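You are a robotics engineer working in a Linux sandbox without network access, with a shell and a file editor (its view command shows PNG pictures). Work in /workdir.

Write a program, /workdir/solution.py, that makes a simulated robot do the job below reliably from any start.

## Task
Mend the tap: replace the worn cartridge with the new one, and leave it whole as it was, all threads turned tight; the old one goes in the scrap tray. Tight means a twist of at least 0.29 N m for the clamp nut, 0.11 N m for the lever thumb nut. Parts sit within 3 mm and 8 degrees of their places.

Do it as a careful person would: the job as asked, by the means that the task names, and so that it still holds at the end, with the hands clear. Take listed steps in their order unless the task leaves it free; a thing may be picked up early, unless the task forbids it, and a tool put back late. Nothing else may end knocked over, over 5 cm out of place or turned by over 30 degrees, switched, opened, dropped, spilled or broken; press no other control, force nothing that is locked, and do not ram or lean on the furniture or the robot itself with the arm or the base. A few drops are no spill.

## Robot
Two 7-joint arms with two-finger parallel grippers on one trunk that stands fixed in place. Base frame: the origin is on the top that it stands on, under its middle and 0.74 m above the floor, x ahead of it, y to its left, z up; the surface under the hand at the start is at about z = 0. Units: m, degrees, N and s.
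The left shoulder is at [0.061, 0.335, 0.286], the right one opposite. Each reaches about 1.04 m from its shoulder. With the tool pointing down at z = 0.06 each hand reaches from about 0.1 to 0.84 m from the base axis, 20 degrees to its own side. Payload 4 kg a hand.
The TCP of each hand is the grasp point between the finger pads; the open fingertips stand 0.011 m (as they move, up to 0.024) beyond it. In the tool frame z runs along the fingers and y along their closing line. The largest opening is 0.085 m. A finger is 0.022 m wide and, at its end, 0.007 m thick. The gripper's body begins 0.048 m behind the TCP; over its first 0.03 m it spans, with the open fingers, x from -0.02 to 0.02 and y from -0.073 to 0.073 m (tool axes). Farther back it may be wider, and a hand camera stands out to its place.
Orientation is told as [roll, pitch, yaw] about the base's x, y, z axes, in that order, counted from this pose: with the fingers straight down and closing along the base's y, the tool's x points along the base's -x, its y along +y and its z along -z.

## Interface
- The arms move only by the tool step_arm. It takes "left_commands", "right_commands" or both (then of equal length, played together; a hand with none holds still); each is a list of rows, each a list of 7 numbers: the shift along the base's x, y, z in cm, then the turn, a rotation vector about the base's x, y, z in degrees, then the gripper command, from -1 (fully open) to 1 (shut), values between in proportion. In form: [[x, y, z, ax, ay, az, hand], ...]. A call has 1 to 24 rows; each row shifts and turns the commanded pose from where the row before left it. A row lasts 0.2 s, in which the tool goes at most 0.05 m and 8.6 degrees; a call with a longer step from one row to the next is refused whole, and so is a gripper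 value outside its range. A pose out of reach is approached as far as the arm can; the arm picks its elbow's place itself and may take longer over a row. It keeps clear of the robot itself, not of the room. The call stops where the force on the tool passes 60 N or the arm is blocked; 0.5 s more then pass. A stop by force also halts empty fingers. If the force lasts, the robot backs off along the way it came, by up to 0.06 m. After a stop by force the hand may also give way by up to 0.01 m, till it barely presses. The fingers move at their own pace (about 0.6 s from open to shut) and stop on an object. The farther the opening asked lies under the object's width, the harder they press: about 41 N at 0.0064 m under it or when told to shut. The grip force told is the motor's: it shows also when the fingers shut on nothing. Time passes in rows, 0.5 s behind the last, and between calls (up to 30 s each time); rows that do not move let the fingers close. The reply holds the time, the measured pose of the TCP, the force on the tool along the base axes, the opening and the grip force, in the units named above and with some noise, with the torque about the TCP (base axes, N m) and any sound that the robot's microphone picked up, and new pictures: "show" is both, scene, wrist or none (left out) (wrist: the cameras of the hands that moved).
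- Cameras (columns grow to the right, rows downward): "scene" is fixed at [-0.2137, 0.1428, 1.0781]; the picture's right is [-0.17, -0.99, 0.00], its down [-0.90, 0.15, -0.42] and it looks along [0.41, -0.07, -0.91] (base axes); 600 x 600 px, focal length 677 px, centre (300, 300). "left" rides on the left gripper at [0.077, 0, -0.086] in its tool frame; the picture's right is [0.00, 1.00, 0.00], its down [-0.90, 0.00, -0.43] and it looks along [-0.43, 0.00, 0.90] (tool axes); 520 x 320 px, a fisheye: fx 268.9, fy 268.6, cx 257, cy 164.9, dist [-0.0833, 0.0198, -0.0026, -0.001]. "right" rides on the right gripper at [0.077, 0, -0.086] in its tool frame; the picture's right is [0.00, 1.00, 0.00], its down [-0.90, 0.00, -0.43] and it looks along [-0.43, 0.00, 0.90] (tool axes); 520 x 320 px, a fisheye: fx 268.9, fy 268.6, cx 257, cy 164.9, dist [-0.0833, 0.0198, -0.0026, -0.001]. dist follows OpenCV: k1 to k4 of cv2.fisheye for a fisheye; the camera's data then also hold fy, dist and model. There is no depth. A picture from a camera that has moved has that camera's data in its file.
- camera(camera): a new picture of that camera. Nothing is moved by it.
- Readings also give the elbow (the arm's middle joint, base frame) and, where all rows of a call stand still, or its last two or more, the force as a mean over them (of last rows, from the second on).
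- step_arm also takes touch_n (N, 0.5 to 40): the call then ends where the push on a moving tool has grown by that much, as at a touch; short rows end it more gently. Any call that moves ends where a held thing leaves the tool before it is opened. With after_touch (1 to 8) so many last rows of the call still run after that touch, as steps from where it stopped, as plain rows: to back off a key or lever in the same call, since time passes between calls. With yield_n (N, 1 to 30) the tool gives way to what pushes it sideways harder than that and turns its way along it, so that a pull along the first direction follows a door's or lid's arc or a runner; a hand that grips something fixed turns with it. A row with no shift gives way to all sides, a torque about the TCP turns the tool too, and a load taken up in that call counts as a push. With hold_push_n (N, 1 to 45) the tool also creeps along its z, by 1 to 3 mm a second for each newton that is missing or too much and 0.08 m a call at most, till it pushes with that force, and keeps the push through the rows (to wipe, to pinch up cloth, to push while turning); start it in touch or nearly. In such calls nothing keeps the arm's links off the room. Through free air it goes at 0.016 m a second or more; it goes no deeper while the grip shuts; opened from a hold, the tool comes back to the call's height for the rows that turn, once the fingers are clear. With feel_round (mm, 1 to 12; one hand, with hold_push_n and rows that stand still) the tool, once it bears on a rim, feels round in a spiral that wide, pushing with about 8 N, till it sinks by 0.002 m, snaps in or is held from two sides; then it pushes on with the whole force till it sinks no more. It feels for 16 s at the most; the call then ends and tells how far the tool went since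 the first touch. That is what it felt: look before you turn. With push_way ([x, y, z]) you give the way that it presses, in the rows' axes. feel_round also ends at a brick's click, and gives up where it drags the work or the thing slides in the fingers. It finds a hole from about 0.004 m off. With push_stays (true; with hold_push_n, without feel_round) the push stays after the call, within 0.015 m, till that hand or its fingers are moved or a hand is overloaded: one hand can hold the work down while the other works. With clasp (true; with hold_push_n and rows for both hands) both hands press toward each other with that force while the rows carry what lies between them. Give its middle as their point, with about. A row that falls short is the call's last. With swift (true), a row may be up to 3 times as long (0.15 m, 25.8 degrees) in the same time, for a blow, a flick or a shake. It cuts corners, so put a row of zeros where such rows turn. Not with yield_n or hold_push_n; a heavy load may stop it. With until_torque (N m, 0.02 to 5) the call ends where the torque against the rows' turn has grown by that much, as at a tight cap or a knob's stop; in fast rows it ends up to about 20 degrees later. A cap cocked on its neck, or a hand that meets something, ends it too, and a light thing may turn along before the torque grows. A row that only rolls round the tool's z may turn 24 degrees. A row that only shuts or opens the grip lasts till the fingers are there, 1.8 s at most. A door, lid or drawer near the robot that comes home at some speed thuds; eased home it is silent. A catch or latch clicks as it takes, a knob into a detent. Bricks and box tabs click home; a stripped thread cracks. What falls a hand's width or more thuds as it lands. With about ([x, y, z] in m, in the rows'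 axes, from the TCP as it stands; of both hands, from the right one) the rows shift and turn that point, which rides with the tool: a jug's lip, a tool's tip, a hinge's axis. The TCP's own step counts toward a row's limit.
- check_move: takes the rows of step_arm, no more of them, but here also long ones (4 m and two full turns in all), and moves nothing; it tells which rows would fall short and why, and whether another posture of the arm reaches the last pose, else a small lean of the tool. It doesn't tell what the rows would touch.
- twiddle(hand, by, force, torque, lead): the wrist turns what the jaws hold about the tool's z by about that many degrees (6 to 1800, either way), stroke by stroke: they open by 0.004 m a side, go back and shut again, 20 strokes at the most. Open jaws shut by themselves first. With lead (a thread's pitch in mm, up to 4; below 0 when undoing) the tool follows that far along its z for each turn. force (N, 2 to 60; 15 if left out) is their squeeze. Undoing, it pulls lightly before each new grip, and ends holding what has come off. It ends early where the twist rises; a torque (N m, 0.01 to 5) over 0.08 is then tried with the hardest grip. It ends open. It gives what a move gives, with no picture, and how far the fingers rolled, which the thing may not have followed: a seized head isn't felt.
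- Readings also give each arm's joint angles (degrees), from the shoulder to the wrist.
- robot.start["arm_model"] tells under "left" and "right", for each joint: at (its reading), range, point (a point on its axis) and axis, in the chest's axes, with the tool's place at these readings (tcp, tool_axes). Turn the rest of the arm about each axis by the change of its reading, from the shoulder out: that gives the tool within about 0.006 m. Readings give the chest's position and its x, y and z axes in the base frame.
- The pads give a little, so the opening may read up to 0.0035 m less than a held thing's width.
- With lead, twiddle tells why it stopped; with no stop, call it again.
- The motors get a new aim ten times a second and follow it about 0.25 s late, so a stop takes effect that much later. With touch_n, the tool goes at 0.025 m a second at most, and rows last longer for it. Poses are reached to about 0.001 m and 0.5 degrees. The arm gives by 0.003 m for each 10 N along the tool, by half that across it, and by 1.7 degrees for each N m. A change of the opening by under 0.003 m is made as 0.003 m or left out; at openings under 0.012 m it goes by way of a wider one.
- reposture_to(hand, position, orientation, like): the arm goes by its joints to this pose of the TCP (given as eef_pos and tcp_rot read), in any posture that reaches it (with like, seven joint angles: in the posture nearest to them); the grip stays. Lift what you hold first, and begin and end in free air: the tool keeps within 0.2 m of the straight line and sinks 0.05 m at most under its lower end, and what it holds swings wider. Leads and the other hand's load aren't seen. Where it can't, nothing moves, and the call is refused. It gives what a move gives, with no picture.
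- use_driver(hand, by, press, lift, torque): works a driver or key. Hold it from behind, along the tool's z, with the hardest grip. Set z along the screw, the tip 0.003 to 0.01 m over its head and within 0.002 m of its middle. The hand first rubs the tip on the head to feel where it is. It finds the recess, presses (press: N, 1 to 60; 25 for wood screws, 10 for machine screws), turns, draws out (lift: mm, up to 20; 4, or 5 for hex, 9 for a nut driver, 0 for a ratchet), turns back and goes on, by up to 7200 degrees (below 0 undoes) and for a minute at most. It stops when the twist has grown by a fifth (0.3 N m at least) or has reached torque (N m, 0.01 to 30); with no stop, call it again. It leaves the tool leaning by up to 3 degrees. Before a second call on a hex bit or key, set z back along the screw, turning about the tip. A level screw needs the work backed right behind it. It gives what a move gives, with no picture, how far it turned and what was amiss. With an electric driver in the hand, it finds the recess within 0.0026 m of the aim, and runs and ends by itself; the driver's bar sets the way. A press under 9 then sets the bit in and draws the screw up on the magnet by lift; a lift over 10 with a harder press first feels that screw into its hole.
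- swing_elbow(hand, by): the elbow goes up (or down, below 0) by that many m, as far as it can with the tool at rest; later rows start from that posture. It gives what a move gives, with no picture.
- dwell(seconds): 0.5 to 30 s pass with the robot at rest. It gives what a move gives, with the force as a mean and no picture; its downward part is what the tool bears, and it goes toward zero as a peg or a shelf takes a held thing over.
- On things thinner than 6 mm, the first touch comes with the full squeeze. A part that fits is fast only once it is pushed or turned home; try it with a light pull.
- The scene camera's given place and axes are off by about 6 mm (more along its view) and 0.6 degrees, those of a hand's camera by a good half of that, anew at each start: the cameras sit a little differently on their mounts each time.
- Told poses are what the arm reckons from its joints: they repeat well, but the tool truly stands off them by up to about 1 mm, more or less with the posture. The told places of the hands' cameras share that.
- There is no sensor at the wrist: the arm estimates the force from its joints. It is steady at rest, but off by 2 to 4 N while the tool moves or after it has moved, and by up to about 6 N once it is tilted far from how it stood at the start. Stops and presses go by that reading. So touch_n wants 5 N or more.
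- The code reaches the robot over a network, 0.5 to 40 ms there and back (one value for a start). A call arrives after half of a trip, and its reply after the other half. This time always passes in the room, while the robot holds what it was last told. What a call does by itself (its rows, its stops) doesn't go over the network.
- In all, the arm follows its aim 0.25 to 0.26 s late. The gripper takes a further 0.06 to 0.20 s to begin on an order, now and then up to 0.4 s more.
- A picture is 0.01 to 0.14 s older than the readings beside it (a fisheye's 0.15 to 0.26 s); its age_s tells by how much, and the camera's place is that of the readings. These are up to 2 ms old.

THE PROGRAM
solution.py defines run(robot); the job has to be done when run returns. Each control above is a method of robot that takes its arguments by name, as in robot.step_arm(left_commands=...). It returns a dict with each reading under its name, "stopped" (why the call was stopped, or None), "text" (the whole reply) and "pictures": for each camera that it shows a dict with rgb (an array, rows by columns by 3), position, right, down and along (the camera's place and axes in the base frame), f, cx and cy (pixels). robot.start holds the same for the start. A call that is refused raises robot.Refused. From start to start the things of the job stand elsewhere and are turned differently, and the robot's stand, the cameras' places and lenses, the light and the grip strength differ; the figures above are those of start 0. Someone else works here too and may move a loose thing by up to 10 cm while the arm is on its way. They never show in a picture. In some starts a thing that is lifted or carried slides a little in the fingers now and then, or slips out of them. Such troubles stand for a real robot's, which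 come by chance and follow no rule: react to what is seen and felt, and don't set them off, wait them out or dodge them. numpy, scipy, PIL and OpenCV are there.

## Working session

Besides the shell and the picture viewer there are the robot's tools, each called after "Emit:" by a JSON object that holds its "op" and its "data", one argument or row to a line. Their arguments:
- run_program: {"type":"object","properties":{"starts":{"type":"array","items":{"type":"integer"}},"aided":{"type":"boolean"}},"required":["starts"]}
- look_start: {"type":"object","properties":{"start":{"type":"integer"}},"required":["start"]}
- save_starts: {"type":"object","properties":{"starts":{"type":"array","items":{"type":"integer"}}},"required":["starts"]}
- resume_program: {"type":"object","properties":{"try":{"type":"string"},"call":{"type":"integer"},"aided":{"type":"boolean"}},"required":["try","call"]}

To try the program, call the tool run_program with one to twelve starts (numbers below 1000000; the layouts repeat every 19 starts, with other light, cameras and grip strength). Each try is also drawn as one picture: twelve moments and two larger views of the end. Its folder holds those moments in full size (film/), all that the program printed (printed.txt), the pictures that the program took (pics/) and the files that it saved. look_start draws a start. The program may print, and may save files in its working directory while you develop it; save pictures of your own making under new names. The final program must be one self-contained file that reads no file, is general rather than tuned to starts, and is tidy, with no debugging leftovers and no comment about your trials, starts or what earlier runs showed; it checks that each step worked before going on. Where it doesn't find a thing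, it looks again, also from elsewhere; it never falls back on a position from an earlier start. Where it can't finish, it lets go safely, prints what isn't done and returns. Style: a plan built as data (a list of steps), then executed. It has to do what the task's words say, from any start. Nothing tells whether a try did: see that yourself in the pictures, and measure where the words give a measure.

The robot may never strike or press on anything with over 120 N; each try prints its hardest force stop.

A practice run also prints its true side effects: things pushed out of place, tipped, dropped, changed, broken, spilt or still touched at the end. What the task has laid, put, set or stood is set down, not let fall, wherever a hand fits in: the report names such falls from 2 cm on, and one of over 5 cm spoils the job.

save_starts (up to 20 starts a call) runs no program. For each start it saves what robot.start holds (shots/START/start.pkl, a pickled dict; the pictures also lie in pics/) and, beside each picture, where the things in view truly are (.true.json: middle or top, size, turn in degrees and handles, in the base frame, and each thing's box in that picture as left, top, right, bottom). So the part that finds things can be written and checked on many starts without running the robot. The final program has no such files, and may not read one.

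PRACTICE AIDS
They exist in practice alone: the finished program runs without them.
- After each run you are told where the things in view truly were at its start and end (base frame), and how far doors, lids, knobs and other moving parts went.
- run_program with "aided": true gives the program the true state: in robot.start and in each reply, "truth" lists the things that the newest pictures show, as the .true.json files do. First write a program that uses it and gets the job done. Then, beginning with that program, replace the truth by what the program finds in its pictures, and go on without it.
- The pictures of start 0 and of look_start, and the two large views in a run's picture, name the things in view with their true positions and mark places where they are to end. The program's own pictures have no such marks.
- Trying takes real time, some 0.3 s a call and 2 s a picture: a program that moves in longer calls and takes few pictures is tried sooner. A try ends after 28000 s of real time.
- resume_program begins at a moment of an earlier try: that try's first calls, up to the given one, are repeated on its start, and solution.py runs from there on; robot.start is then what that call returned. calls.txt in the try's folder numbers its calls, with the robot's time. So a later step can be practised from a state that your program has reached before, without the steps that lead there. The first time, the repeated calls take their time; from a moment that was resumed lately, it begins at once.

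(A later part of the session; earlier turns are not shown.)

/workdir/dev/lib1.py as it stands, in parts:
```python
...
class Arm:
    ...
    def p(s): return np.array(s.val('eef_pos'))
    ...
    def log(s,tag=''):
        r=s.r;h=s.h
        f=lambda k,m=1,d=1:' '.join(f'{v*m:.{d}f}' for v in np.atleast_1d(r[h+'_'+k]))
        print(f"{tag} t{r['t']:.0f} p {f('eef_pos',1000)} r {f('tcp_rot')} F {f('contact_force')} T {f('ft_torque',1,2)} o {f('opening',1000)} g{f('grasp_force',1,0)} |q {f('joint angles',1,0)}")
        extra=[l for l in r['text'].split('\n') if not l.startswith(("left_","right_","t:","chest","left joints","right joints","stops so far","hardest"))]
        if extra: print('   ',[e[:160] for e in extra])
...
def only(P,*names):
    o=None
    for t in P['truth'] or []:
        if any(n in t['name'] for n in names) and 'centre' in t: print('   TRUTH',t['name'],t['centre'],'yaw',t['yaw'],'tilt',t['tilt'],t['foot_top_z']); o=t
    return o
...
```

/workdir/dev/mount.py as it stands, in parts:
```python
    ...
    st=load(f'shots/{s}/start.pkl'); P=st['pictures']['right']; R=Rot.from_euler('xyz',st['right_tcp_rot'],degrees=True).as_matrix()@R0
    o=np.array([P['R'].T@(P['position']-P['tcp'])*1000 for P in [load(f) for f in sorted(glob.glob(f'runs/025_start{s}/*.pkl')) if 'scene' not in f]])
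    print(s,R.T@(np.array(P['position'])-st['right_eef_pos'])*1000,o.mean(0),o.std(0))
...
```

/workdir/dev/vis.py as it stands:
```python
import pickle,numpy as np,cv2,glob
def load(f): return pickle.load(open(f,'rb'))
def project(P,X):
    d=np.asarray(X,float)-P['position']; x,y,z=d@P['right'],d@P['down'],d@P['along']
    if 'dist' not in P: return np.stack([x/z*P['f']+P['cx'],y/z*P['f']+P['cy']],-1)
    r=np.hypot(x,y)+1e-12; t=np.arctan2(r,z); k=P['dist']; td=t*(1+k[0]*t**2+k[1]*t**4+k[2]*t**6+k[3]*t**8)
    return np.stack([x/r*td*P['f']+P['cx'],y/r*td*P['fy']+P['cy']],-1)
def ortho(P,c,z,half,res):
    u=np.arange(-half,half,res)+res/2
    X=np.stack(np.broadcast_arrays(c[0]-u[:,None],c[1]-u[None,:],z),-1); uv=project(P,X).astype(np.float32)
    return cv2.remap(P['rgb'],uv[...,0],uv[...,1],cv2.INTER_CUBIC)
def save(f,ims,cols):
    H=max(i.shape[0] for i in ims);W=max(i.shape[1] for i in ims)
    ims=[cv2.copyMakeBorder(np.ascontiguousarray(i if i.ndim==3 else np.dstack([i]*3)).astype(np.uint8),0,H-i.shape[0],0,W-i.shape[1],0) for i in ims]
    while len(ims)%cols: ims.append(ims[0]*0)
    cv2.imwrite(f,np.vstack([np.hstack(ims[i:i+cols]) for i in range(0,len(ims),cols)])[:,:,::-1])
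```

```bash
cd /workdir; cat > dev/p1.py <<'E'
import sys; sys.path.insert(0,'dev')
from vis import load,save,glob
import numpy as np, cv2
from scipy.optimize import minimize
np.set_printoptions(precision=2,suppress=True,linewidth=200)
FULL=dict(cap='lever cap',thumb='lever thumb nut',lever='tap lever',dome='tap dome',ring='heat stop ring',clamp='clamp nut',worn='worn cartridge',new='new cartridge',tray='scrap tray')
AX=np.array([[0,1,0],[-0.9028,0,-0.4302],[-0.4302,0,0.9028]])
def tip(w): return 0.011+np.sqrt(0.0571**2-(0.037-(0.085-w)/2)**2)-0.0435
def ramp(v,a,b): return np.clip((v-a)/(b-a),0,1)
def pix(P,local):
    x,y,z=np.moveaxis(local,-1,0); r=np.hypot(x,y)+1e-12; t=np.arctan2(r,z)
    d=t*np.polyval([*P['dist'][::-1],1],t*t)/r
    return np.stack([x*d*P['f']+P['cx'],y*d*P['fy']+P['cy']],-1).astype(np.float32)
def sample(im,uv): return cv2.remap(im,uv,None,cv2.INTER_LINEAR)
def finger_fit(Ps,w=0.085,verbose=False):
    P=Ps[0]; im=np.mean([p['rgb'] for p in Ps],0).astype(np.float32)
    im=cv2.resize(im,None,fx=1,fy=1)
    t=tip(w); L=[]
    for s in(-1,1):
        y=s*w/2
        for a,b in [((0.011,y+s*0.006,t),(0.011,y,t)),((0.011,y,t),(-0.011,y,t)),((-0.011,y,t),(-0.011,y,t-0.034))][:]:
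            L.append(np.linspace(a,b,14)[1:-1][::s])
    L=np.array(L)
    def score(m,gap):
        uv=pix(P,(L-m)@AX.T); d=uv[:,-1]-uv[:,0]; n=(np.c_[d[:,1],-d[:,0]]/np.linalg.norm(d,axis=1)[:,None])[:,None].astype(np.float32)
        return np.linalg.norm(sample(im,uv+gap*n)-sample(im,uv-gap*n),axis=-1).mean()
    m0=np.array([0.077,0,-0.0865]); g=np.arange(-0.009,0.0091,0.0015)
    m=max((m0+(a,b,c) for a in g for b in g for c in g),key=lambda m:score(m,2.5))
    for gap in(2.,1.):
        m=minimize(lambda m:-score(m,gap),m,method='Nelder-Mead',options=dict(initial_simplex=m+np.r_[np.zeros((1,3)),np.eye(3)*0.001],xatol=2e-5)).x
    if verbose:
        o=cv2.resize(im.astype(np.uint8)[160:320,120:400],None,fx=3,fy=3,interpolation=cv2.INTER_CUBIC).copy()
        for u in pix(P,(L-m)@AX.T).reshape(-1,2): cv2.circle(o,tuple(((u+0.5-(120,160))*3-0.5).round().astype(int).tolist()),1,(255,255,0),-1)
        return m,score(m,1.),o
    return m
if __name__=='__main__':
    ims=[]
    for d in sorted(glob.glob('runs/025_*')):
        Ps=[load(f) for f in sorted(glob.glob(d+'/00[13456]*.pkl'))]
        m,s,o=finger_fit(Ps,verbose=True); ims.append(o)
        print(d,(m-[0.077,0,-0.0865])*1000,s,*[(finger_fit([p])-m)*1000 for p in Ps[:3]],(finger_fit([load(glob.glob(d+'/*tap_ring.pkl')[0])],load(glob.glob(d+'/*tap_ring.pkl')[0])['opening'])-m)*1000)
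    save('dev/a.png',ims[:6],2)
E
time python dev/p1.py
```

```text
runs/025_start1 [ 2.84 -2.15 -1.12] 60.197876 [0.26 0.01 0.03] [ 0.84 -0.06  1.22] [ 1.71 -0.37  0.8 ] [ 1.65 -0.04  0.93]
runs/025_start11 [ 0.71 -2.12 -2.9 ] 63.47606 [-2.04 -0.43 -0.68] [-2.12 -0.42 -0.4 ] [-2.01 -0.42 -0.66] [-0.78 -0.53  0.9 ]
runs/025_start12 [-1.39 -0.58  3.08] 89.65827 [ 0.07  0.04 -0.09] [-0.02  0.02 -0.03] [ 0.06 -0.03 -0.06] [ 1.6  -0.11  0.72]
runs/025_start13 [1.13 2.28 0.64] 78.55409 [0.29 0.11 2.83] [6.73 3.41 3.08] [ 2.21 -0.39  0.16] [ 1.14 -0.1   1.69]
runs/025_start14 [ 4.09  2.52 -2.96] 83.70572 [-1.54 -0.27 -0.69] [-1.54 -0.36 -0.31] [ 0.2   0.05 -0.31] [ 0.3  -0.05  0.17]
runs/025_start2 [-2.67  2.48  1.2 ] 86.343 [ 0.25  0.03 -0.78] [  8.09   4.15 -11.92] [ 1.73 -0.7  -2.32] [ 1.19 -0.36 -1.74]
runs/025_start3 [ 1.9  -1.73  2.11] 96.13161 [-0.42  0.1   0.31] [-1.77 -0.65  2.12] [-0.27  0.01  0.09] [-0.23 -0.43  0.26]
runs/025_start4 [-5.34  0.62  1.44] 62.047012 [ 1.74 -0.57  0.77] [ 1.69 -0.8   1.52] [0.77 0.38 1.56] [ 1.37 -0.11  1.06]
runs/025_start5 [0.21 2.81 2.04] 88.46646 [1.94 0.72 1.09] [ 0.11 -0.01  0.21] [1.74 0.19 0.56] [2.32 0.29 0.14]
runs/025_start6 [ 0.59 -0.93 -0.85] 51.407627 [-0.02  0.21 -0.02] [-1.63 -0.14 -0.79] [ 0.46  0.03 -0.62] [-0.27 -0.18  0.16]
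runs/025_start7 [-3.96  1.87 -0.62] 85.11593 [1.22 0.35 1.54] [-0.    0.01 -0.02] [2.01 0.28 0.49] [ 1.74 -0.03  1.2 ]
runs/025_start8 [-0.98  2.97  2.8 ] 67.22328 [ 0.98 -0.03  1.08] [-0.01  0.01 -0.02] [ 0.07 -0.01 -0.06] [ 0.96 -0.03  1.58]
real	0m9.223s
user	0m9.297s
sys	0m0.084s
```

View /workdir/dev/a.png

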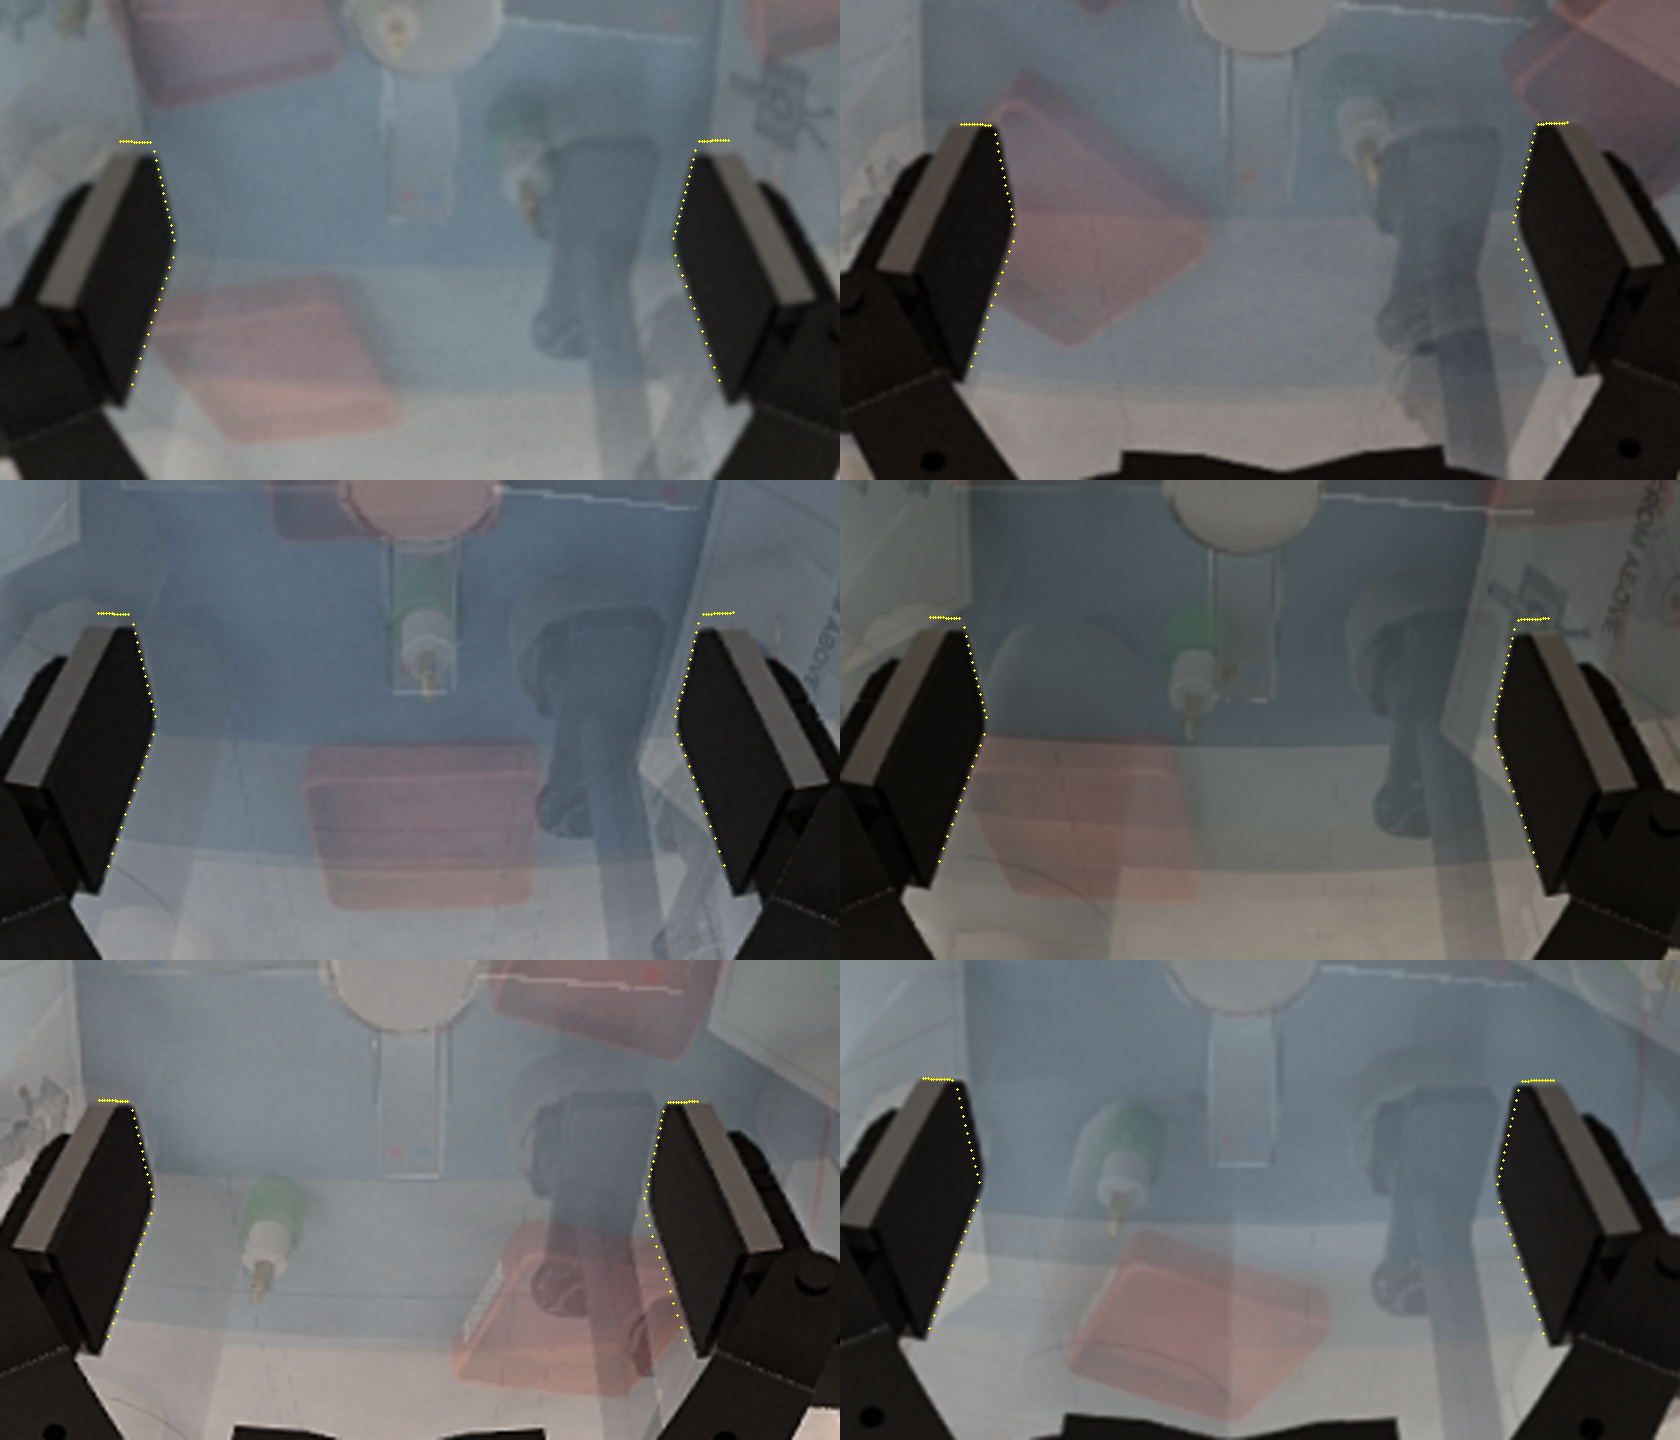

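```bash
cd /workdir; cat > dev/p2.py <<'E'
from p1 import *
from scipy.spatial.transform import Rotation as Rot
def cyl(colour,d,z0,z1,x=0,y=0,d1=None):
    a=np.linspace(0,2*np.pi,40,endpoint=False)
    return colour,np.vstack([np.c_[x+k/2*np.cos(a),y+k/2*np.sin(a),np.full(40,z)] for k,z in((d,z0),(d1 or d,z1))])/1000
def box(colour,xs,ys,zs): return colour,np.array([(x,y,z) for x in xs for y in ys for z in zs])/1000
def turn(yaw): return Rot.from_euler('z',yaw,degrees=True).as_matrix()
class View:
    def __init__(s,P,mount=(0.077,0,-0.0865),rot=(0,0,0)):
        s.P=P; s.origin=P['tcp']+P['R']@mount; s.axes=Rot.from_rotvec(rot).as_matrix()@np.array([P['right'],P['down'],P['along']])
        l=np.log(cv2.GaussianBlur(P['rgb'].astype(np.float32),(0,0),0.7)+10); u=l[...,0]-l[...,1]; v=l[...,2]-l[...,1]
        c=(slice(20,200),slice(60,460)); cold=(v-u)[c]; m=(cold>np.percentile(cold,50))&(np.abs(u+v)[c]<0.3)
        u=u-np.median(u[c][m]); v=v-np.median(v[c][m]); s.u,s.v=u,v
        red=ramp(u+v,0.25,0.8); green=ramp(-u,0.1,0.4); brass=ramp(-v,0.25,0.55)*ramp(u,0,0.2)*(1-red)
        s.maps=dict(red=red,green=green,brass=brass,grey=ramp(u-v,0.08,0.28)*(1-red)*(1-brass)*(1-green))
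    def pixels(s,X): return pix(s.P,(X-s.origin)@s.axes.T)
    def onto(s,X,z): return (s.origin+(X-s.origin)*((z-s.origin[2])/(X[:,2:]-s.origin[2])))[:,:2]
    def grid(s,c,z,n,step):
        k=np.arange(-n,n+1)*step; return s.pixels(np.stack(np.broadcast_arrays(c[0]+k[None,:],c[1]+k[:,None],z),-1))
def stamp(view,shape,at,yaw,level,n,step,halo):
    names=['none','any']+sorted({c for c,_ in shape}-{'none','any'}); lab=np.zeros((2*n+1,2*n+1),np.uint8)
    for c,V in shape:
        q=(view.onto(V@turn(yaw).T+at,level)-at[:2])/step+n
        cv2.fillConvexPoly(lab,cv2.convexHull(np.round(q*16).astype(np.int32)),names.index(c),shift=4)
    out={}; total=max(1,(lab>1).sum())
    for i,c in list(enumerate(names))[2:]:
        inside=lab==i; ring=(cv2.distanceTransform((~inside).astype(np.uint8),cv2.DIST_L2,5)<halo/step)&~inside&(lab!=1)
        out[c]=((inside-ring*(inside.sum()/max(1,ring.sum())))/total).astype(np.float32)
    return out,lab
def match(view,shape,at,yaws,reach,step,halo=0.004,dbg=None):
    at=np.array(at,float); V=np.vstack([v for c,v in shape if c not in('any','none')]); level=at[2]+V[:,2].mean()
    n=int((max(np.abs(view.onto(V@turn(y).T+at,level)-at[:2]).max() for y in yaws)+halo)/step)+2; m=int(reach/step)
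    uv=view.grid(at,level,n+m,step); maps={c:sample(view.maps[c],uv) for c in view.maps}; best=(-1,)
    for yaw in yaws:
        T,lab=stamp(view,shape,at,yaw,level,n,step,halo)
        S=cv2.GaussianBlur(sum(cv2.matchTemplate(maps[c],t,cv2.TM_CCORR) for c,t in T.items()),(0,0),max(0.7,0.0005/step))
        _,sc,_,ij=cv2.minMaxLoc(S)
        if sc>best[0]: best=(sc,at+np.r_[(np.array(ij)-m)*step,0],yaw,ij,lab)
    if dbg is not None:
        ij,lab=best[3:]; im=cv2.remap(view.P['rgb'],uv,None,cv2.INTER_CUBIC)[ij[1]:ij[1]+2*n+1,ij[0]:ij[0]+2*n+1].copy()
        e=cv2.morphologyEx(lab,cv2.MORPH_GRADIENT,np.ones((2,2),np.uint8))>0; im[e]=im[e]*0.5+np.array([127,127,0]); dbg.append(im)
    return best[:3]
SH=dict(
 clamp=[cyl('brass',50,0,16),cyl('any',27,16,16)],
 thumb=[cyl('brass',20,0,11),cyl('any',6,11,11)],
 ring=[cyl('red',34,0,10),cyl('any',26,10,10)],
 cap=[cyl('any',37,0,14),cyl('grey',37,14,17,d1=33)],
 dome=[cyl('any',55,0,25),cyl('grey',54,25,39,d1=30),cyl('any',34,36,36)],
 lever=[cyl('any',40,0,18),box('any',(-80,0),(-11,11),(10,18)),cyl('grey',40,18,18),box('grey',(-80,0),(-11,11),(18,18)),box('any',(-5,5),(-5,5),(18,18))],
 new=[cyl('green',35,0,33),box('green',(-21,21),(-2,2),(26,31)),cyl('grey',24,33,59),box('brass',(-4.5,4.5),(-4.5,4.5),(59,77)),cyl('brass',6,77,89)])
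def truth(P,n):
    t=[x for x in P['truth'] if x['name']==FULL[n] and 'centre' in x]
    if not t: return None
    t=t[0]; c=np.array([*t['centre'][:2],t['foot_top_z'][0]]); y=t['yaw']
    if n=='lever': y+=90; c[:2]+=0.03*np.array([np.cos(np.radians(y)),np.sin(np.radians(y))])
    return c,y
if __name__=='__main__':
    ims=[]
    for s in (3,12,13):
        d=f'runs/025_start{s}'
        m=finger_fit([load(f) for f in sorted(glob.glob(d+'/00[13456]*.pkl'))])
        for n in SH:
            P=load(sorted(glob.glob(f'{d}/*_pick_{n}.pkl'))[-1]); c,y=truth(P,n); v=View(P,m)
            r=match(v,SH[n],c,[y],0.006,0.00025,dbg=ims); print(s,n,round(r[0],2),P['R'].T@(r[1]-c)*1000); ims[-1]=cv2.resize(ims[-1],(280,280),interpolation=cv2.INTER_AREA)
    save('dev/a.png',ims,7)
E
cd /workdir; time python dev/p2.py
```

```text
3 clamp 0.85 [ 1.75 -0.24  0.  ]
3 thumb 0.79 [ 0.75  0.75 -0.  ]
3 ring 0.85 [ 1.25  0.25 -0.  ]
3 cap 0.92 [ 1.5   0.25 -0.  ]
3 dome 0.86 [-2.26  1.24  0.01]
3 lever 0.84 [ 2.5  -0.25  0.01]
3 new 0.69 [ 1.67 -0.19 -0.01]
12 clamp 0.88 [-0.75  0.5   0.  ]
12 thumb 0.83 [-1.5   0.75  0.  ]
12 ring 0.85 [ 0.25 -0.5  -0.  ]
12 cap 0.92 [-1.   1.5  0. ]
12 dome 0.9 [-3.5   0.01 -0.01]
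12 lever 0.85 [ 0.75 -0.5   0.  ]
12 new 0.77 [ 2.95 -1.24  0.01]
13 clamp 0.89 [ 0.01  1.5  -0.  ]
13 thumb 0.81 [ 0.5 -1.   0. ]
13 ring 0.86 [ 1.5   1.   -0.01]
13 cap 0.9 [-0.75 -0.    0.  ]
13 dome 0.88 [-4.25 -0.28  0.02]
13 lever 0.84 [0.25 0.   0.  ]
13 new 0.8 [-0.21 -0.14 -0.  ]
real	0m1.288s
user	0m1.386s
sys	0m0.109s
```

View /workdir/dev/a.png

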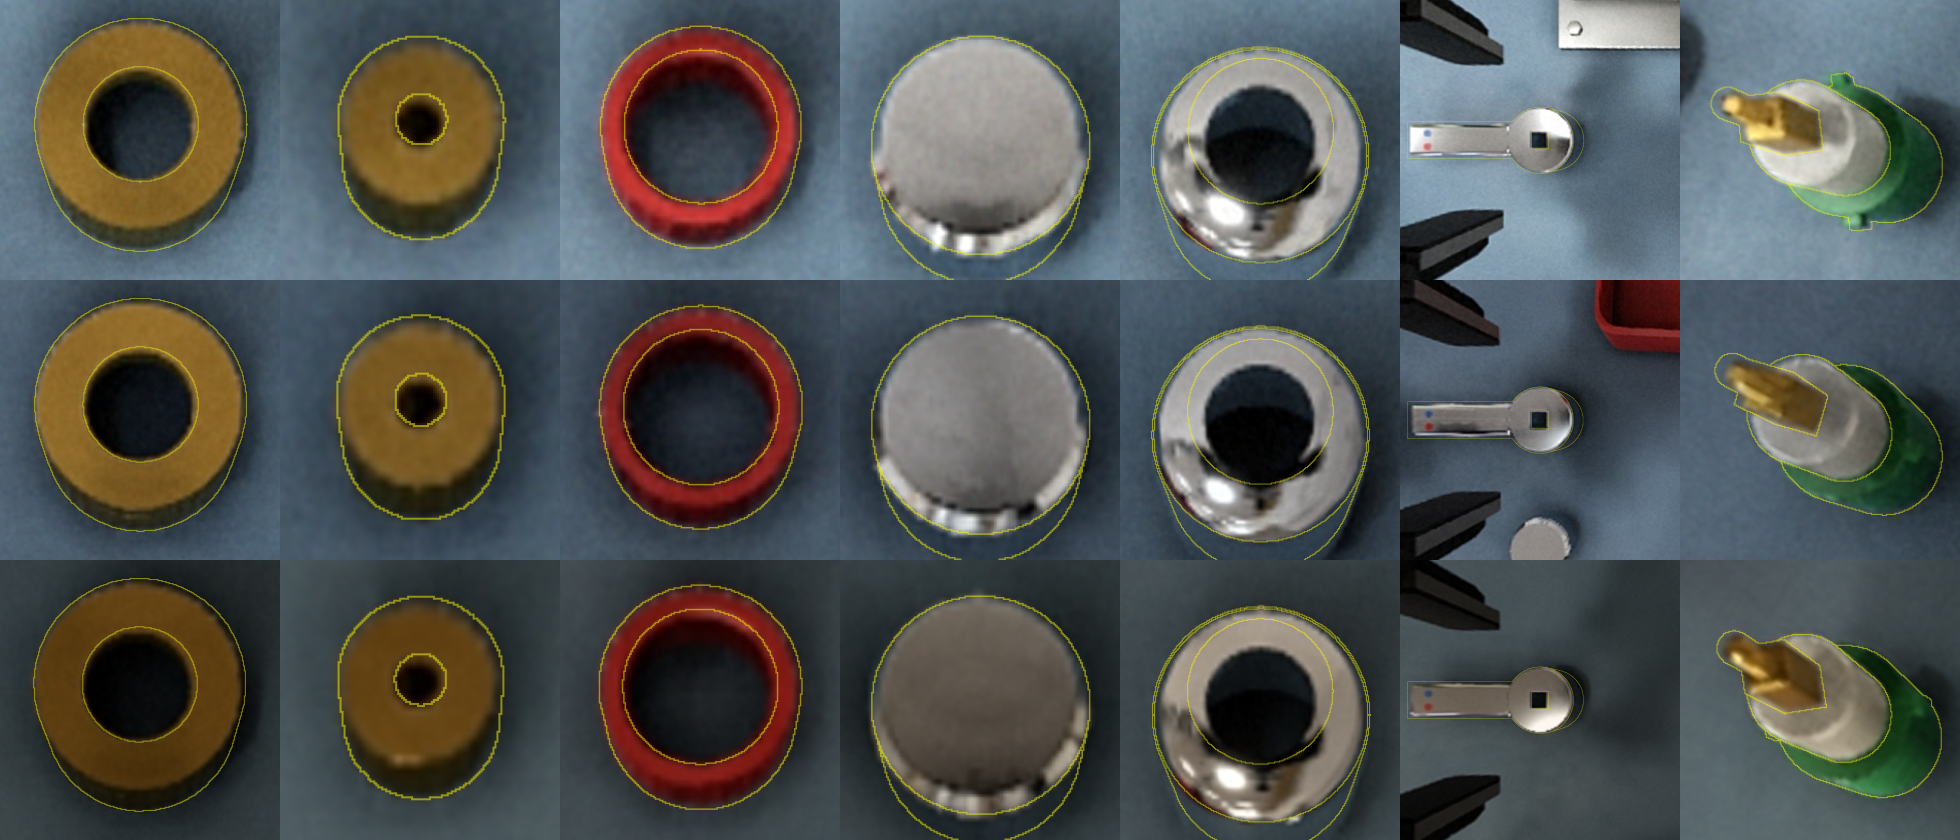

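```bash
cd /workdir; cat > dev/p3.py <<'E'
from p2 import *
import pickle
from scipy.optimize import least_squares
out={}
for d in sorted(glob.glob('runs/025_*'))+sorted(glob.glob('runs/024_*'))+['runs/023_start0']:
    fs=[f for f in sorted(glob.glob(d+'/*.pkl')) if 'scene' not in f]
    m0=finger_fit([load(f) for f in fs[:5]]); obs=[]
    for f in fs:
        if not any(k in f for k in('pick_','near_','at_','parked_','low_','carried_')): continue
        P=load(f); v=None
        for n in('clamp','thumb','ring'):
            t=truth(P,n)
            if t is None or abs(t[0][2])>0.001 or f.endswith(('low_'+n+'.pkl',)): continue
            v=v or View(P,m0); c=t[0]+[0,0,0.007]; uv=v.pixels(c)
            if not(60<uv[0]<460 and 30<uv[1]<250) or np.linalg.norm(c-v.origin)>0.35: continue
            r=match(v,SH[n],t[0],[0],0.008,0.00025)
            if r[0]>0.72: obs.append((P,c,v.pixels(r[1]+[0,0,0.007]),f))
    if len(obs)<10: print(d,len(obs)); continue
    def res(x):
        o=[]
        for P,c,uv,f in obs:
            org=P['tcp']+P['R']@x[:3]; ax=Rot.from_rotvec(x[3:]).as_matrix()@np.array([P['right'],P['down'],P['along']]); l=(c-org)@ax.T
            r=np.hypot(l[0],l[1]); t=np.arctan2(r,l[2]); k=t*np.polyval([*P['dist'][::-1],1],t*t)/r
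            o.append((np.array([l[0]*k*P['f']+P['cx'],l[1]*k*P['fy']+P['cy']])-uv)*np.linalg.norm(l)/0.269)
        return np.r_[np.ravel(o),x[3:]*200]
    s=least_squares(res,np.r_[m0,0,0,0],loss='soft_l1',x_scale=0.001); out[d]=s.x
    print(d,len(obs),(s.x[:3]-[0.077,0,-0.0865])*1000,np.degrees(s.x[3:]),'rms',np.std(s.fun).round(2),'finger-ref',(m0-s.x[:3])*1000)
pickle.dump(out,open('dev/refcal.pkl','wb'))
E
time python dev/p3.py
```

```text
runs/025_start1 19 [ 3.57 -1.88 -2.23] [-0.27  0.18 -0.01] rms 1.21 finger-ref [-0.74 -0.27  1.11]
runs/025_start11 34 [-0.89 -2.75 -4.31] [-0.24 -0.14 -0.06] rms 0.53 finger-ref [1.6  0.63 1.41]
runs/025_start12 33 [-0.95 -1.41  3.17] [ 0.06 -0.16  0.42] rms 0.65 finger-ref [-0.44  0.83 -0.09]
runs/025_start13 22 [1.34 2.23 0.07] [ 0.03 -0.07  0.38] rms 0.7 finger-ref [-0.21  0.05  0.57]
runs/025_start14 17 [ 1.94  2.65 -2.85] [-0.09  0.   -0.1 ] rms 0.59 finger-ref [ 2.15 -0.13 -0.11]
runs/025_start2 30 [-2.96  1.15 -1.73] [-0.16 -0.18  0.43] rms 0.86 finger-ref [0.29 1.33 2.94]
runs/025_start3 26 [ 0.38 -1.47  1.35] [-0.26  0.1  -0.07] rms 0.57 finger-ref [ 1.53 -0.26  0.76]
runs/025_start4 17 [-4.89  0.9   0.58] [-0.12  0.08  0.12] rms 0.34 finger-ref [-0.45 -0.28  0.86]
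runs/025_start5 24 [0.83 2.41 1.51] [-0.09 -0.26 -0.22] rms 0.64 finger-ref [-0.62  0.41  0.53]
runs/025_start6 17 [-0.65 -0.33 -3.05] [-0.21  0.05 -0.15] rms 0.88 finger-ref [ 1.24 -0.6   2.2 ]
runs/025_start7 8
runs/025_start8 21 [-1.17  2.26  3.94] [ 0.09 -0.15  0.12] rms 0.57 finger-ref [ 0.19  0.7  -1.14]
runs/024_start0 8
runs/024_start1 2
runs/024_start4 9
runs/024_start9 0
runs/023_start0 7
real	0m6.755s
user	0m6.428s
sys	0m0.525s
```

```bash
cd /workdir; cat > dev/p4.py <<'E'
from p2 import *
import pickle
from scipy.optimize import least_squares
from scipy.ndimage import map_coordinates
ref=pickle.load(open('dev/refcal.pkl','rb'))
def pix64(P,l):
    x,y,z=np.moveaxis(l,-1,0); r=np.hypot(x,y)+1e-12; t=np.arctan2(r,z); d=t*np.polyval([*P['dist'][::-1],1],t*t)/r
    return np.stack([x*d*P['f']+P['cx'],y*d*P['fy']+P['cy']],-1)
def lines(q,w=0.085):
    xn,xf,t,y0,y1=q; L=[]
    for s in(-1,1):
        y=s*(w/2+y0)
        for a,b in [((xn,y+s*0.006,t),(xn,y,t)),((xn,y,t),(xf,y,t)),((xf,y,t),(xf,y+s*y1,t-0.034))]: L.append(np.linspace(a,b,14)[2:-2][::s])
    return np.array(L)
def proj(P,L,x): 
    uv=pix64(P,(L-x[:3])@(Rot.from_rotvec(x[3:]).as_matrix()@AX).T); d=uv[:,-1]-uv[:,0]; n=(np.c_[d[:,1],-d[:,0]]/np.linalg.norm(d,axis=1)[:,None])[:,None]; return uv,n
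q0=np.array([0.011,-0.011,0.011,0,0]); data={}
for d,x in ref.items():
    Ps=[load(f) for f in sorted(glob.glob(d+'/00[13456]*.pkl'))]; im=np.mean([p['rgb'] for p in Ps],0); m=finger_fit(Ps)
    uv,n=proj(Ps[0],lines(q0),np.r_[m,0,0,0]); k=np.arange(-7,7.01,0.1)
    E=[]
    for i in range(6):
        pts=uv[i][:,None]+k[None,:,None]*n[i]; prof=np.stack([map_coordinates(im[...,c],[pts[...,1],pts[...,0]],order=3) for c in range(3)],-1)
        g=np.linalg.norm(prof[:,10:]-prof[:,:-10],axis=-1); E.append(uv[i]+k[5:-5][g.argmax(1)][:,None]*n[i])
    data[d]=(Ps[0],np.array(E),im)
def res(z):
    o=[]
    for i,(d,(P,E,im)) in enumerate(data.items()):
        x=z[5+6*i:11+6*i]; uv,n=proj(P,lines(z[:5]),x); o+=[((E-uv)*n).sum(-1).ravel(),(x[:3]-ref[d][:3])*500,x[3:]*250]
    return np.concatenate(o)
s=least_squares(res,np.r_[q0,np.concatenate(list(ref.values()))],x_scale=0.001,loss='soft_l1',f_scale=0.3)
print(s.x[:5]*1000,np.std(s.fun))
for i,d in enumerate(data): x=s.x[5+6*i:11+6*i]; print(d,(x[:3]-ref[d][:3])*1000,np.degrees(x[3:]),np.degrees(ref[d][3:]),s.fun[i*66:i*66+60].reshape(6,10).mean(1))
E
time python dev/p4.py
```

```text
[ 9.47 -9.34  9.38 -0.6  -0.08] 0.63705464886677
runs/025_start1 [-0.49 -0.24  0.71] [-0.03  0.02  0.04] [-0.27  0.18 -0.01] [-0.09 -0.16  0.15  0.08 -0.08  0.11]
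runs/025_start11 [-0.22  0.1   0.5 ] [-0.01 -0.07 -0.02] [-0.24 -0.14 -0.06] [-0.07  0.17 -0.1   1.45 -0.03  0.07]
runs/025_start12 [-0.02  0.63 -0.56] [ 0.01 -0.02  0.23] [ 0.06 -0.16  0.42] [-0.08  0.03 -0.03 -0.02 -0.04  0.02]
runs/025_start13 [ 0.13 -0.27  0.13] [-0.   -0.01  0.34] [ 0.03 -0.07  0.38] [-0.92  0.12 -0.09  0.12 -0.07  0.05]
runs/025_start14 [ 0.83 -0.24 -1.04] [ 0.    0.01 -0.31] [-0.09  0.   -0.1 ] [ 0.61  0.05 -0.07  0.25  0.12 -0.09]
runs/025_start2 [ 0.27  0.79 -0.21] [ 0.01 -0.03  0.31] [-0.16 -0.18  0.43] [-0.11  0.22 -0.12  0.05  0.05 -0.02]
runs/025_start3 [-0.27 -0.47 -0.14] [ 0.01 -0.02 -0.27] [-0.26  0.1  -0.07] [ 0.    0.16 -0.09 -0.05  0.06 -0.03]
runs/025_start4 [-0.08 -0.16  0.24] [-0.    0.08  0.  ] [-0.12  0.08  0.12] [ 0.08 -0.06  0.07  0.03  0.14 -0.12]
runs/025_start5 [-0.26  0.44  0.12] [-0.   -0.05 -0.25] [-0.09 -0.26 -0.22] [ 0.03  0.02 -0.   -0.01 -0.04  0.04]
runs/025_start6 [-0.1  -0.9   1.04] [-0.02 -0.08 -0.03] [-0.21  0.05 -0.15] [-0.07  0.17 -0.08  1.53 -0.11  0.14]
runs/025_start8 [ 0.59  0.51 -1.55] [-0.01 -0.02  0.12] [ 0.09 -0.15  0.12] [-0.03 -0.05  0.05  0.09 -0.07  0.05]
real	0m4.295s
user	0m5.867s
sys	0m0.076s
```

```bash
cd /workdir; cat > dev/p5.py <<'E'
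from p2 import *
import pickle,os
def calibrate(Ps,w=0.085):
    P=Ps[0]; im=np.mean([p['rgb'] for p in Ps],0).astype(np.float32); t=tip(w)-0.0016; y=w/2-0.0006; x=0.0094
    edges=np.array([np.linspace(a,b,14)[2:-2] for a,b in [((x,y+0.006,t),(x,y,t)),((x,y,t),(-x,y,t)),((-x,y,t),(-x,y,t-0.034))]])
    L=np.vstack([edges,edges*[1,-1,1]])
    def score(m,gap):
        uv=pix(P,(L-m[:3])@(Rot.from_rotvec([0,0,m[3]]).as_matrix()@AX).T); d=uv[:,-1]-uv[:,0]; n=(np.c_[d[:,1],-d[:,0]]/np.linalg.norm(d,axis=1)[:,None])[:,None].astype(np.float32)
        return np.linalg.norm(sample(im,uv+gap*n)-sample(im,uv-gap*n),axis=-1).mean()
    m0=np.array([0.077,0,-0.0865,0]); g=np.arange(-0.009,0.0091,0.0015)
    m=max((m0+(a,b,c,0) for a in g for b in g for c in g),key=lambda m:score(m,2.5))
    for gap in(2.,1.,1.):
        m=minimize(lambda m:-score(m,gap),m,method='Nelder-Mead',options=dict(initial_simplex=m+np.r_[np.zeros((1,4)),np.diag([1,1,1,4])*0.001],xatol=2e-5)).x
    return m
def cal(d):
    f=d+'/cal.npy'
    if not os.path.exists(f): np.save(f,calibrate([load(f) for f in sorted(glob.glob(d+'/00[13456]*.pkl'))]))
    m=np.load(f); return m[:3],(0,0,m[3])
RUNS=sorted(glob.glob('runs/025_*'))
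if __name__=='__main__':
    ref=pickle.load(open('dev/refcal.pkl','rb')); E={}
    for d in RUNS:
        m,r=cal(d); Ps=[load(f) for f in sorted(glob.glob(d+'/00[13456]*.pkl'))]
        print(d,(m-ref[d][:3])*1000 if d in ref else '',np.degrees(r[2]).round(2),*[(calibrate(p)[:3]-m)*1000 for p in (Ps[:2],Ps[2:],Ps[:1])])
        for n in SH:
            for tag in('pick','near'):
                for f in sorted(glob.glob(f'{d}/*_{tag}_{n}.pkl'))[-1:]:
                    P=load(f); c,y=truth(P,n); v=View(P,m,r); o=match(v,SH[n],c,[y],0.008,0.00025); E.setdefault((n,tag),[]).append(np.r_[(P['R'].T@(o[1]-c))[:2]*1000,o[0]])
    for k,e in E.items(): e=np.array(e); print(k,e.mean(0),e.std(0),e[:,2].min().round(2))
E
time python dev/p5.py
```

```text
runs/025_start1 [-0.43 -0.33  0.45] 0.07 [-0.03 -0.02  0.07] [ 0.   -0.01  0.04] [ 0.09 -0.07 -0.17]
runs/025_start11 [-0.18  0.36  0.51] -0.14 [ 0.01  0.   -0.05] [ 0.01  0.   -0.01] [ 0.12 -0.12 -0.32]
runs/025_start12 [-0.04  0.7  -0.67] 0.17 [ 0.08 -0.07  0.07] [-0.03  0.02 -0.02] [ 0.01  0.03 -0.01]
runs/025_start13 [ 0.09 -0.14  0.08] 0.19 [0.02 0.04 0.01] [ 0.04 -0.03 -0.06] [-0.05  0.11  0.03]
runs/025_start14 [ 0.77 -0.29 -1.18] -0.28 [ 0.05 -0.06  0.05] [-0.05  0.04 -0.1 ] [-0.02  0.13 -0.09]
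runs/025_start2 [ 0.24  0.9  -0.27] 0.26 [0.02 0.   0.01] [ 0.05 -0.04 -0.07] [ 0.08 -0.03 -0.14]
runs/025_start3 [-0.27 -0.48 -0.2 ] -0.22 [-0.03 -0.    0.06] [-0.05 -0.01  0.05] [ 0.02 -0.03 -0.03]
runs/025_start4 [-0.06 -0.37  0.17] 0.12 [ 0.01 -0.07 -0.08] [0.02 0.01 0.05] [-0.01 -0.11 -0.16]
runs/025_start5 [-0.18  0.57  0.06] -0.25 [ 0.03  0.02 -0.  ] [-0.03 -0.    0.02] [ 0.06  0.01 -0.09]
runs/025_start6 [ 0.02 -0.75  0.78] -0.01 [-0.    0.05 -0.02] [-0.04 -0.03  0.05] [ 0.04  0.   -0.17]
runs/025_start7  -0.07 [-0.04  0.03  0.07] [-0.05 -0.02  0.07] [ 0.07  0.01 -0.13]
runs/025_start8 [ 0.62  0.55 -1.75] 0.16 [ 0.03 -0.02  0.01] [-0.02  0.01 -0.01] [-0.01  0.01 -0.07]
('clamp', 'pick') [-0.64  0.27  0.88] [0.76 0.59 0.02] 0.84
('clamp', 'near') [ 0.27 -0.14  0.88] [1.5  0.4  0.03] 0.8
('thumb', 'pick') [-0.59  0.14  0.82] [0.78 1.03 0.01] 0.8
('thumb', 'near') [-0.59  0.18  0.85] [0.71 0.75 0.02] 0.79
('ring', 'pick') [-0.34  0.5   0.85] [0.83 1.02 0.01] 0.84
('ring', 'near') [ 0.39 -0.    0.85] [0.79 1.08 0.02] 0.78
('cap', 'pick') [-0.52  0.48  0.9 ] [0.47 0.64 0.02] 0.82
('cap', 'near') [-0.14  0.32  0.9 ] [0.86 0.59 0.02] 0.82
('dome', 'pick') [-3.68  0.27  0.87] [1.17 0.78 0.03] 0.79
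('dome', 'near') [-5.   -0.07  0.88] [1.15 0.59 0.03] 0.79
('lever', 'pick') [ 0.11 -0.6   0.77] [2.7  1.   0.11] 0.46
('lever', 'near') [ 0.88 -0.43  0.77] [1.19 0.59 0.08] 0.59
('new', 'pick') [ 0.13 -0.33  0.75] [1.1  1.02 0.04] 0.68
('new', 'near') [ 0.17 -0.26  0.78] [1.09 0.61 0.03] 0.72
real	0m12.033s
user	0m11.913s
sys	0m0.410s
```

```bash
cd /workdir; cat > dev/p6.py <<'E'
from p5 import *
n=sys.argv[1]; ims=[]
for d in RUNS:
    m,r=cal(d)
    for tag in sys.argv[2:]:
        for f in sorted(glob.glob(f'{d}/*_{tag}_{n}.pkl'))[-1:]:
            P=load(f); c,y=truth(P,n); v=View(P,m,r); o=match(v,SH[n],c,[y],0.008,0.00025,dbg=ims)
            h=ims[-1].shape[0]//2; im=np.ascontiguousarray(ims[-1][h-130:h+130,:h+130]); cv2.putText(im,f'{d[14:]} {o[0]:.2f} {(P["R"].T@(o[1]-c))[:2]*1000}',(3,14),0,0.5,(255,255,0),1); ims[-1]=im
save('dev/a.png',ims,4)
E
python dev/p6.py lever pick near
```

```text
(no output)
```

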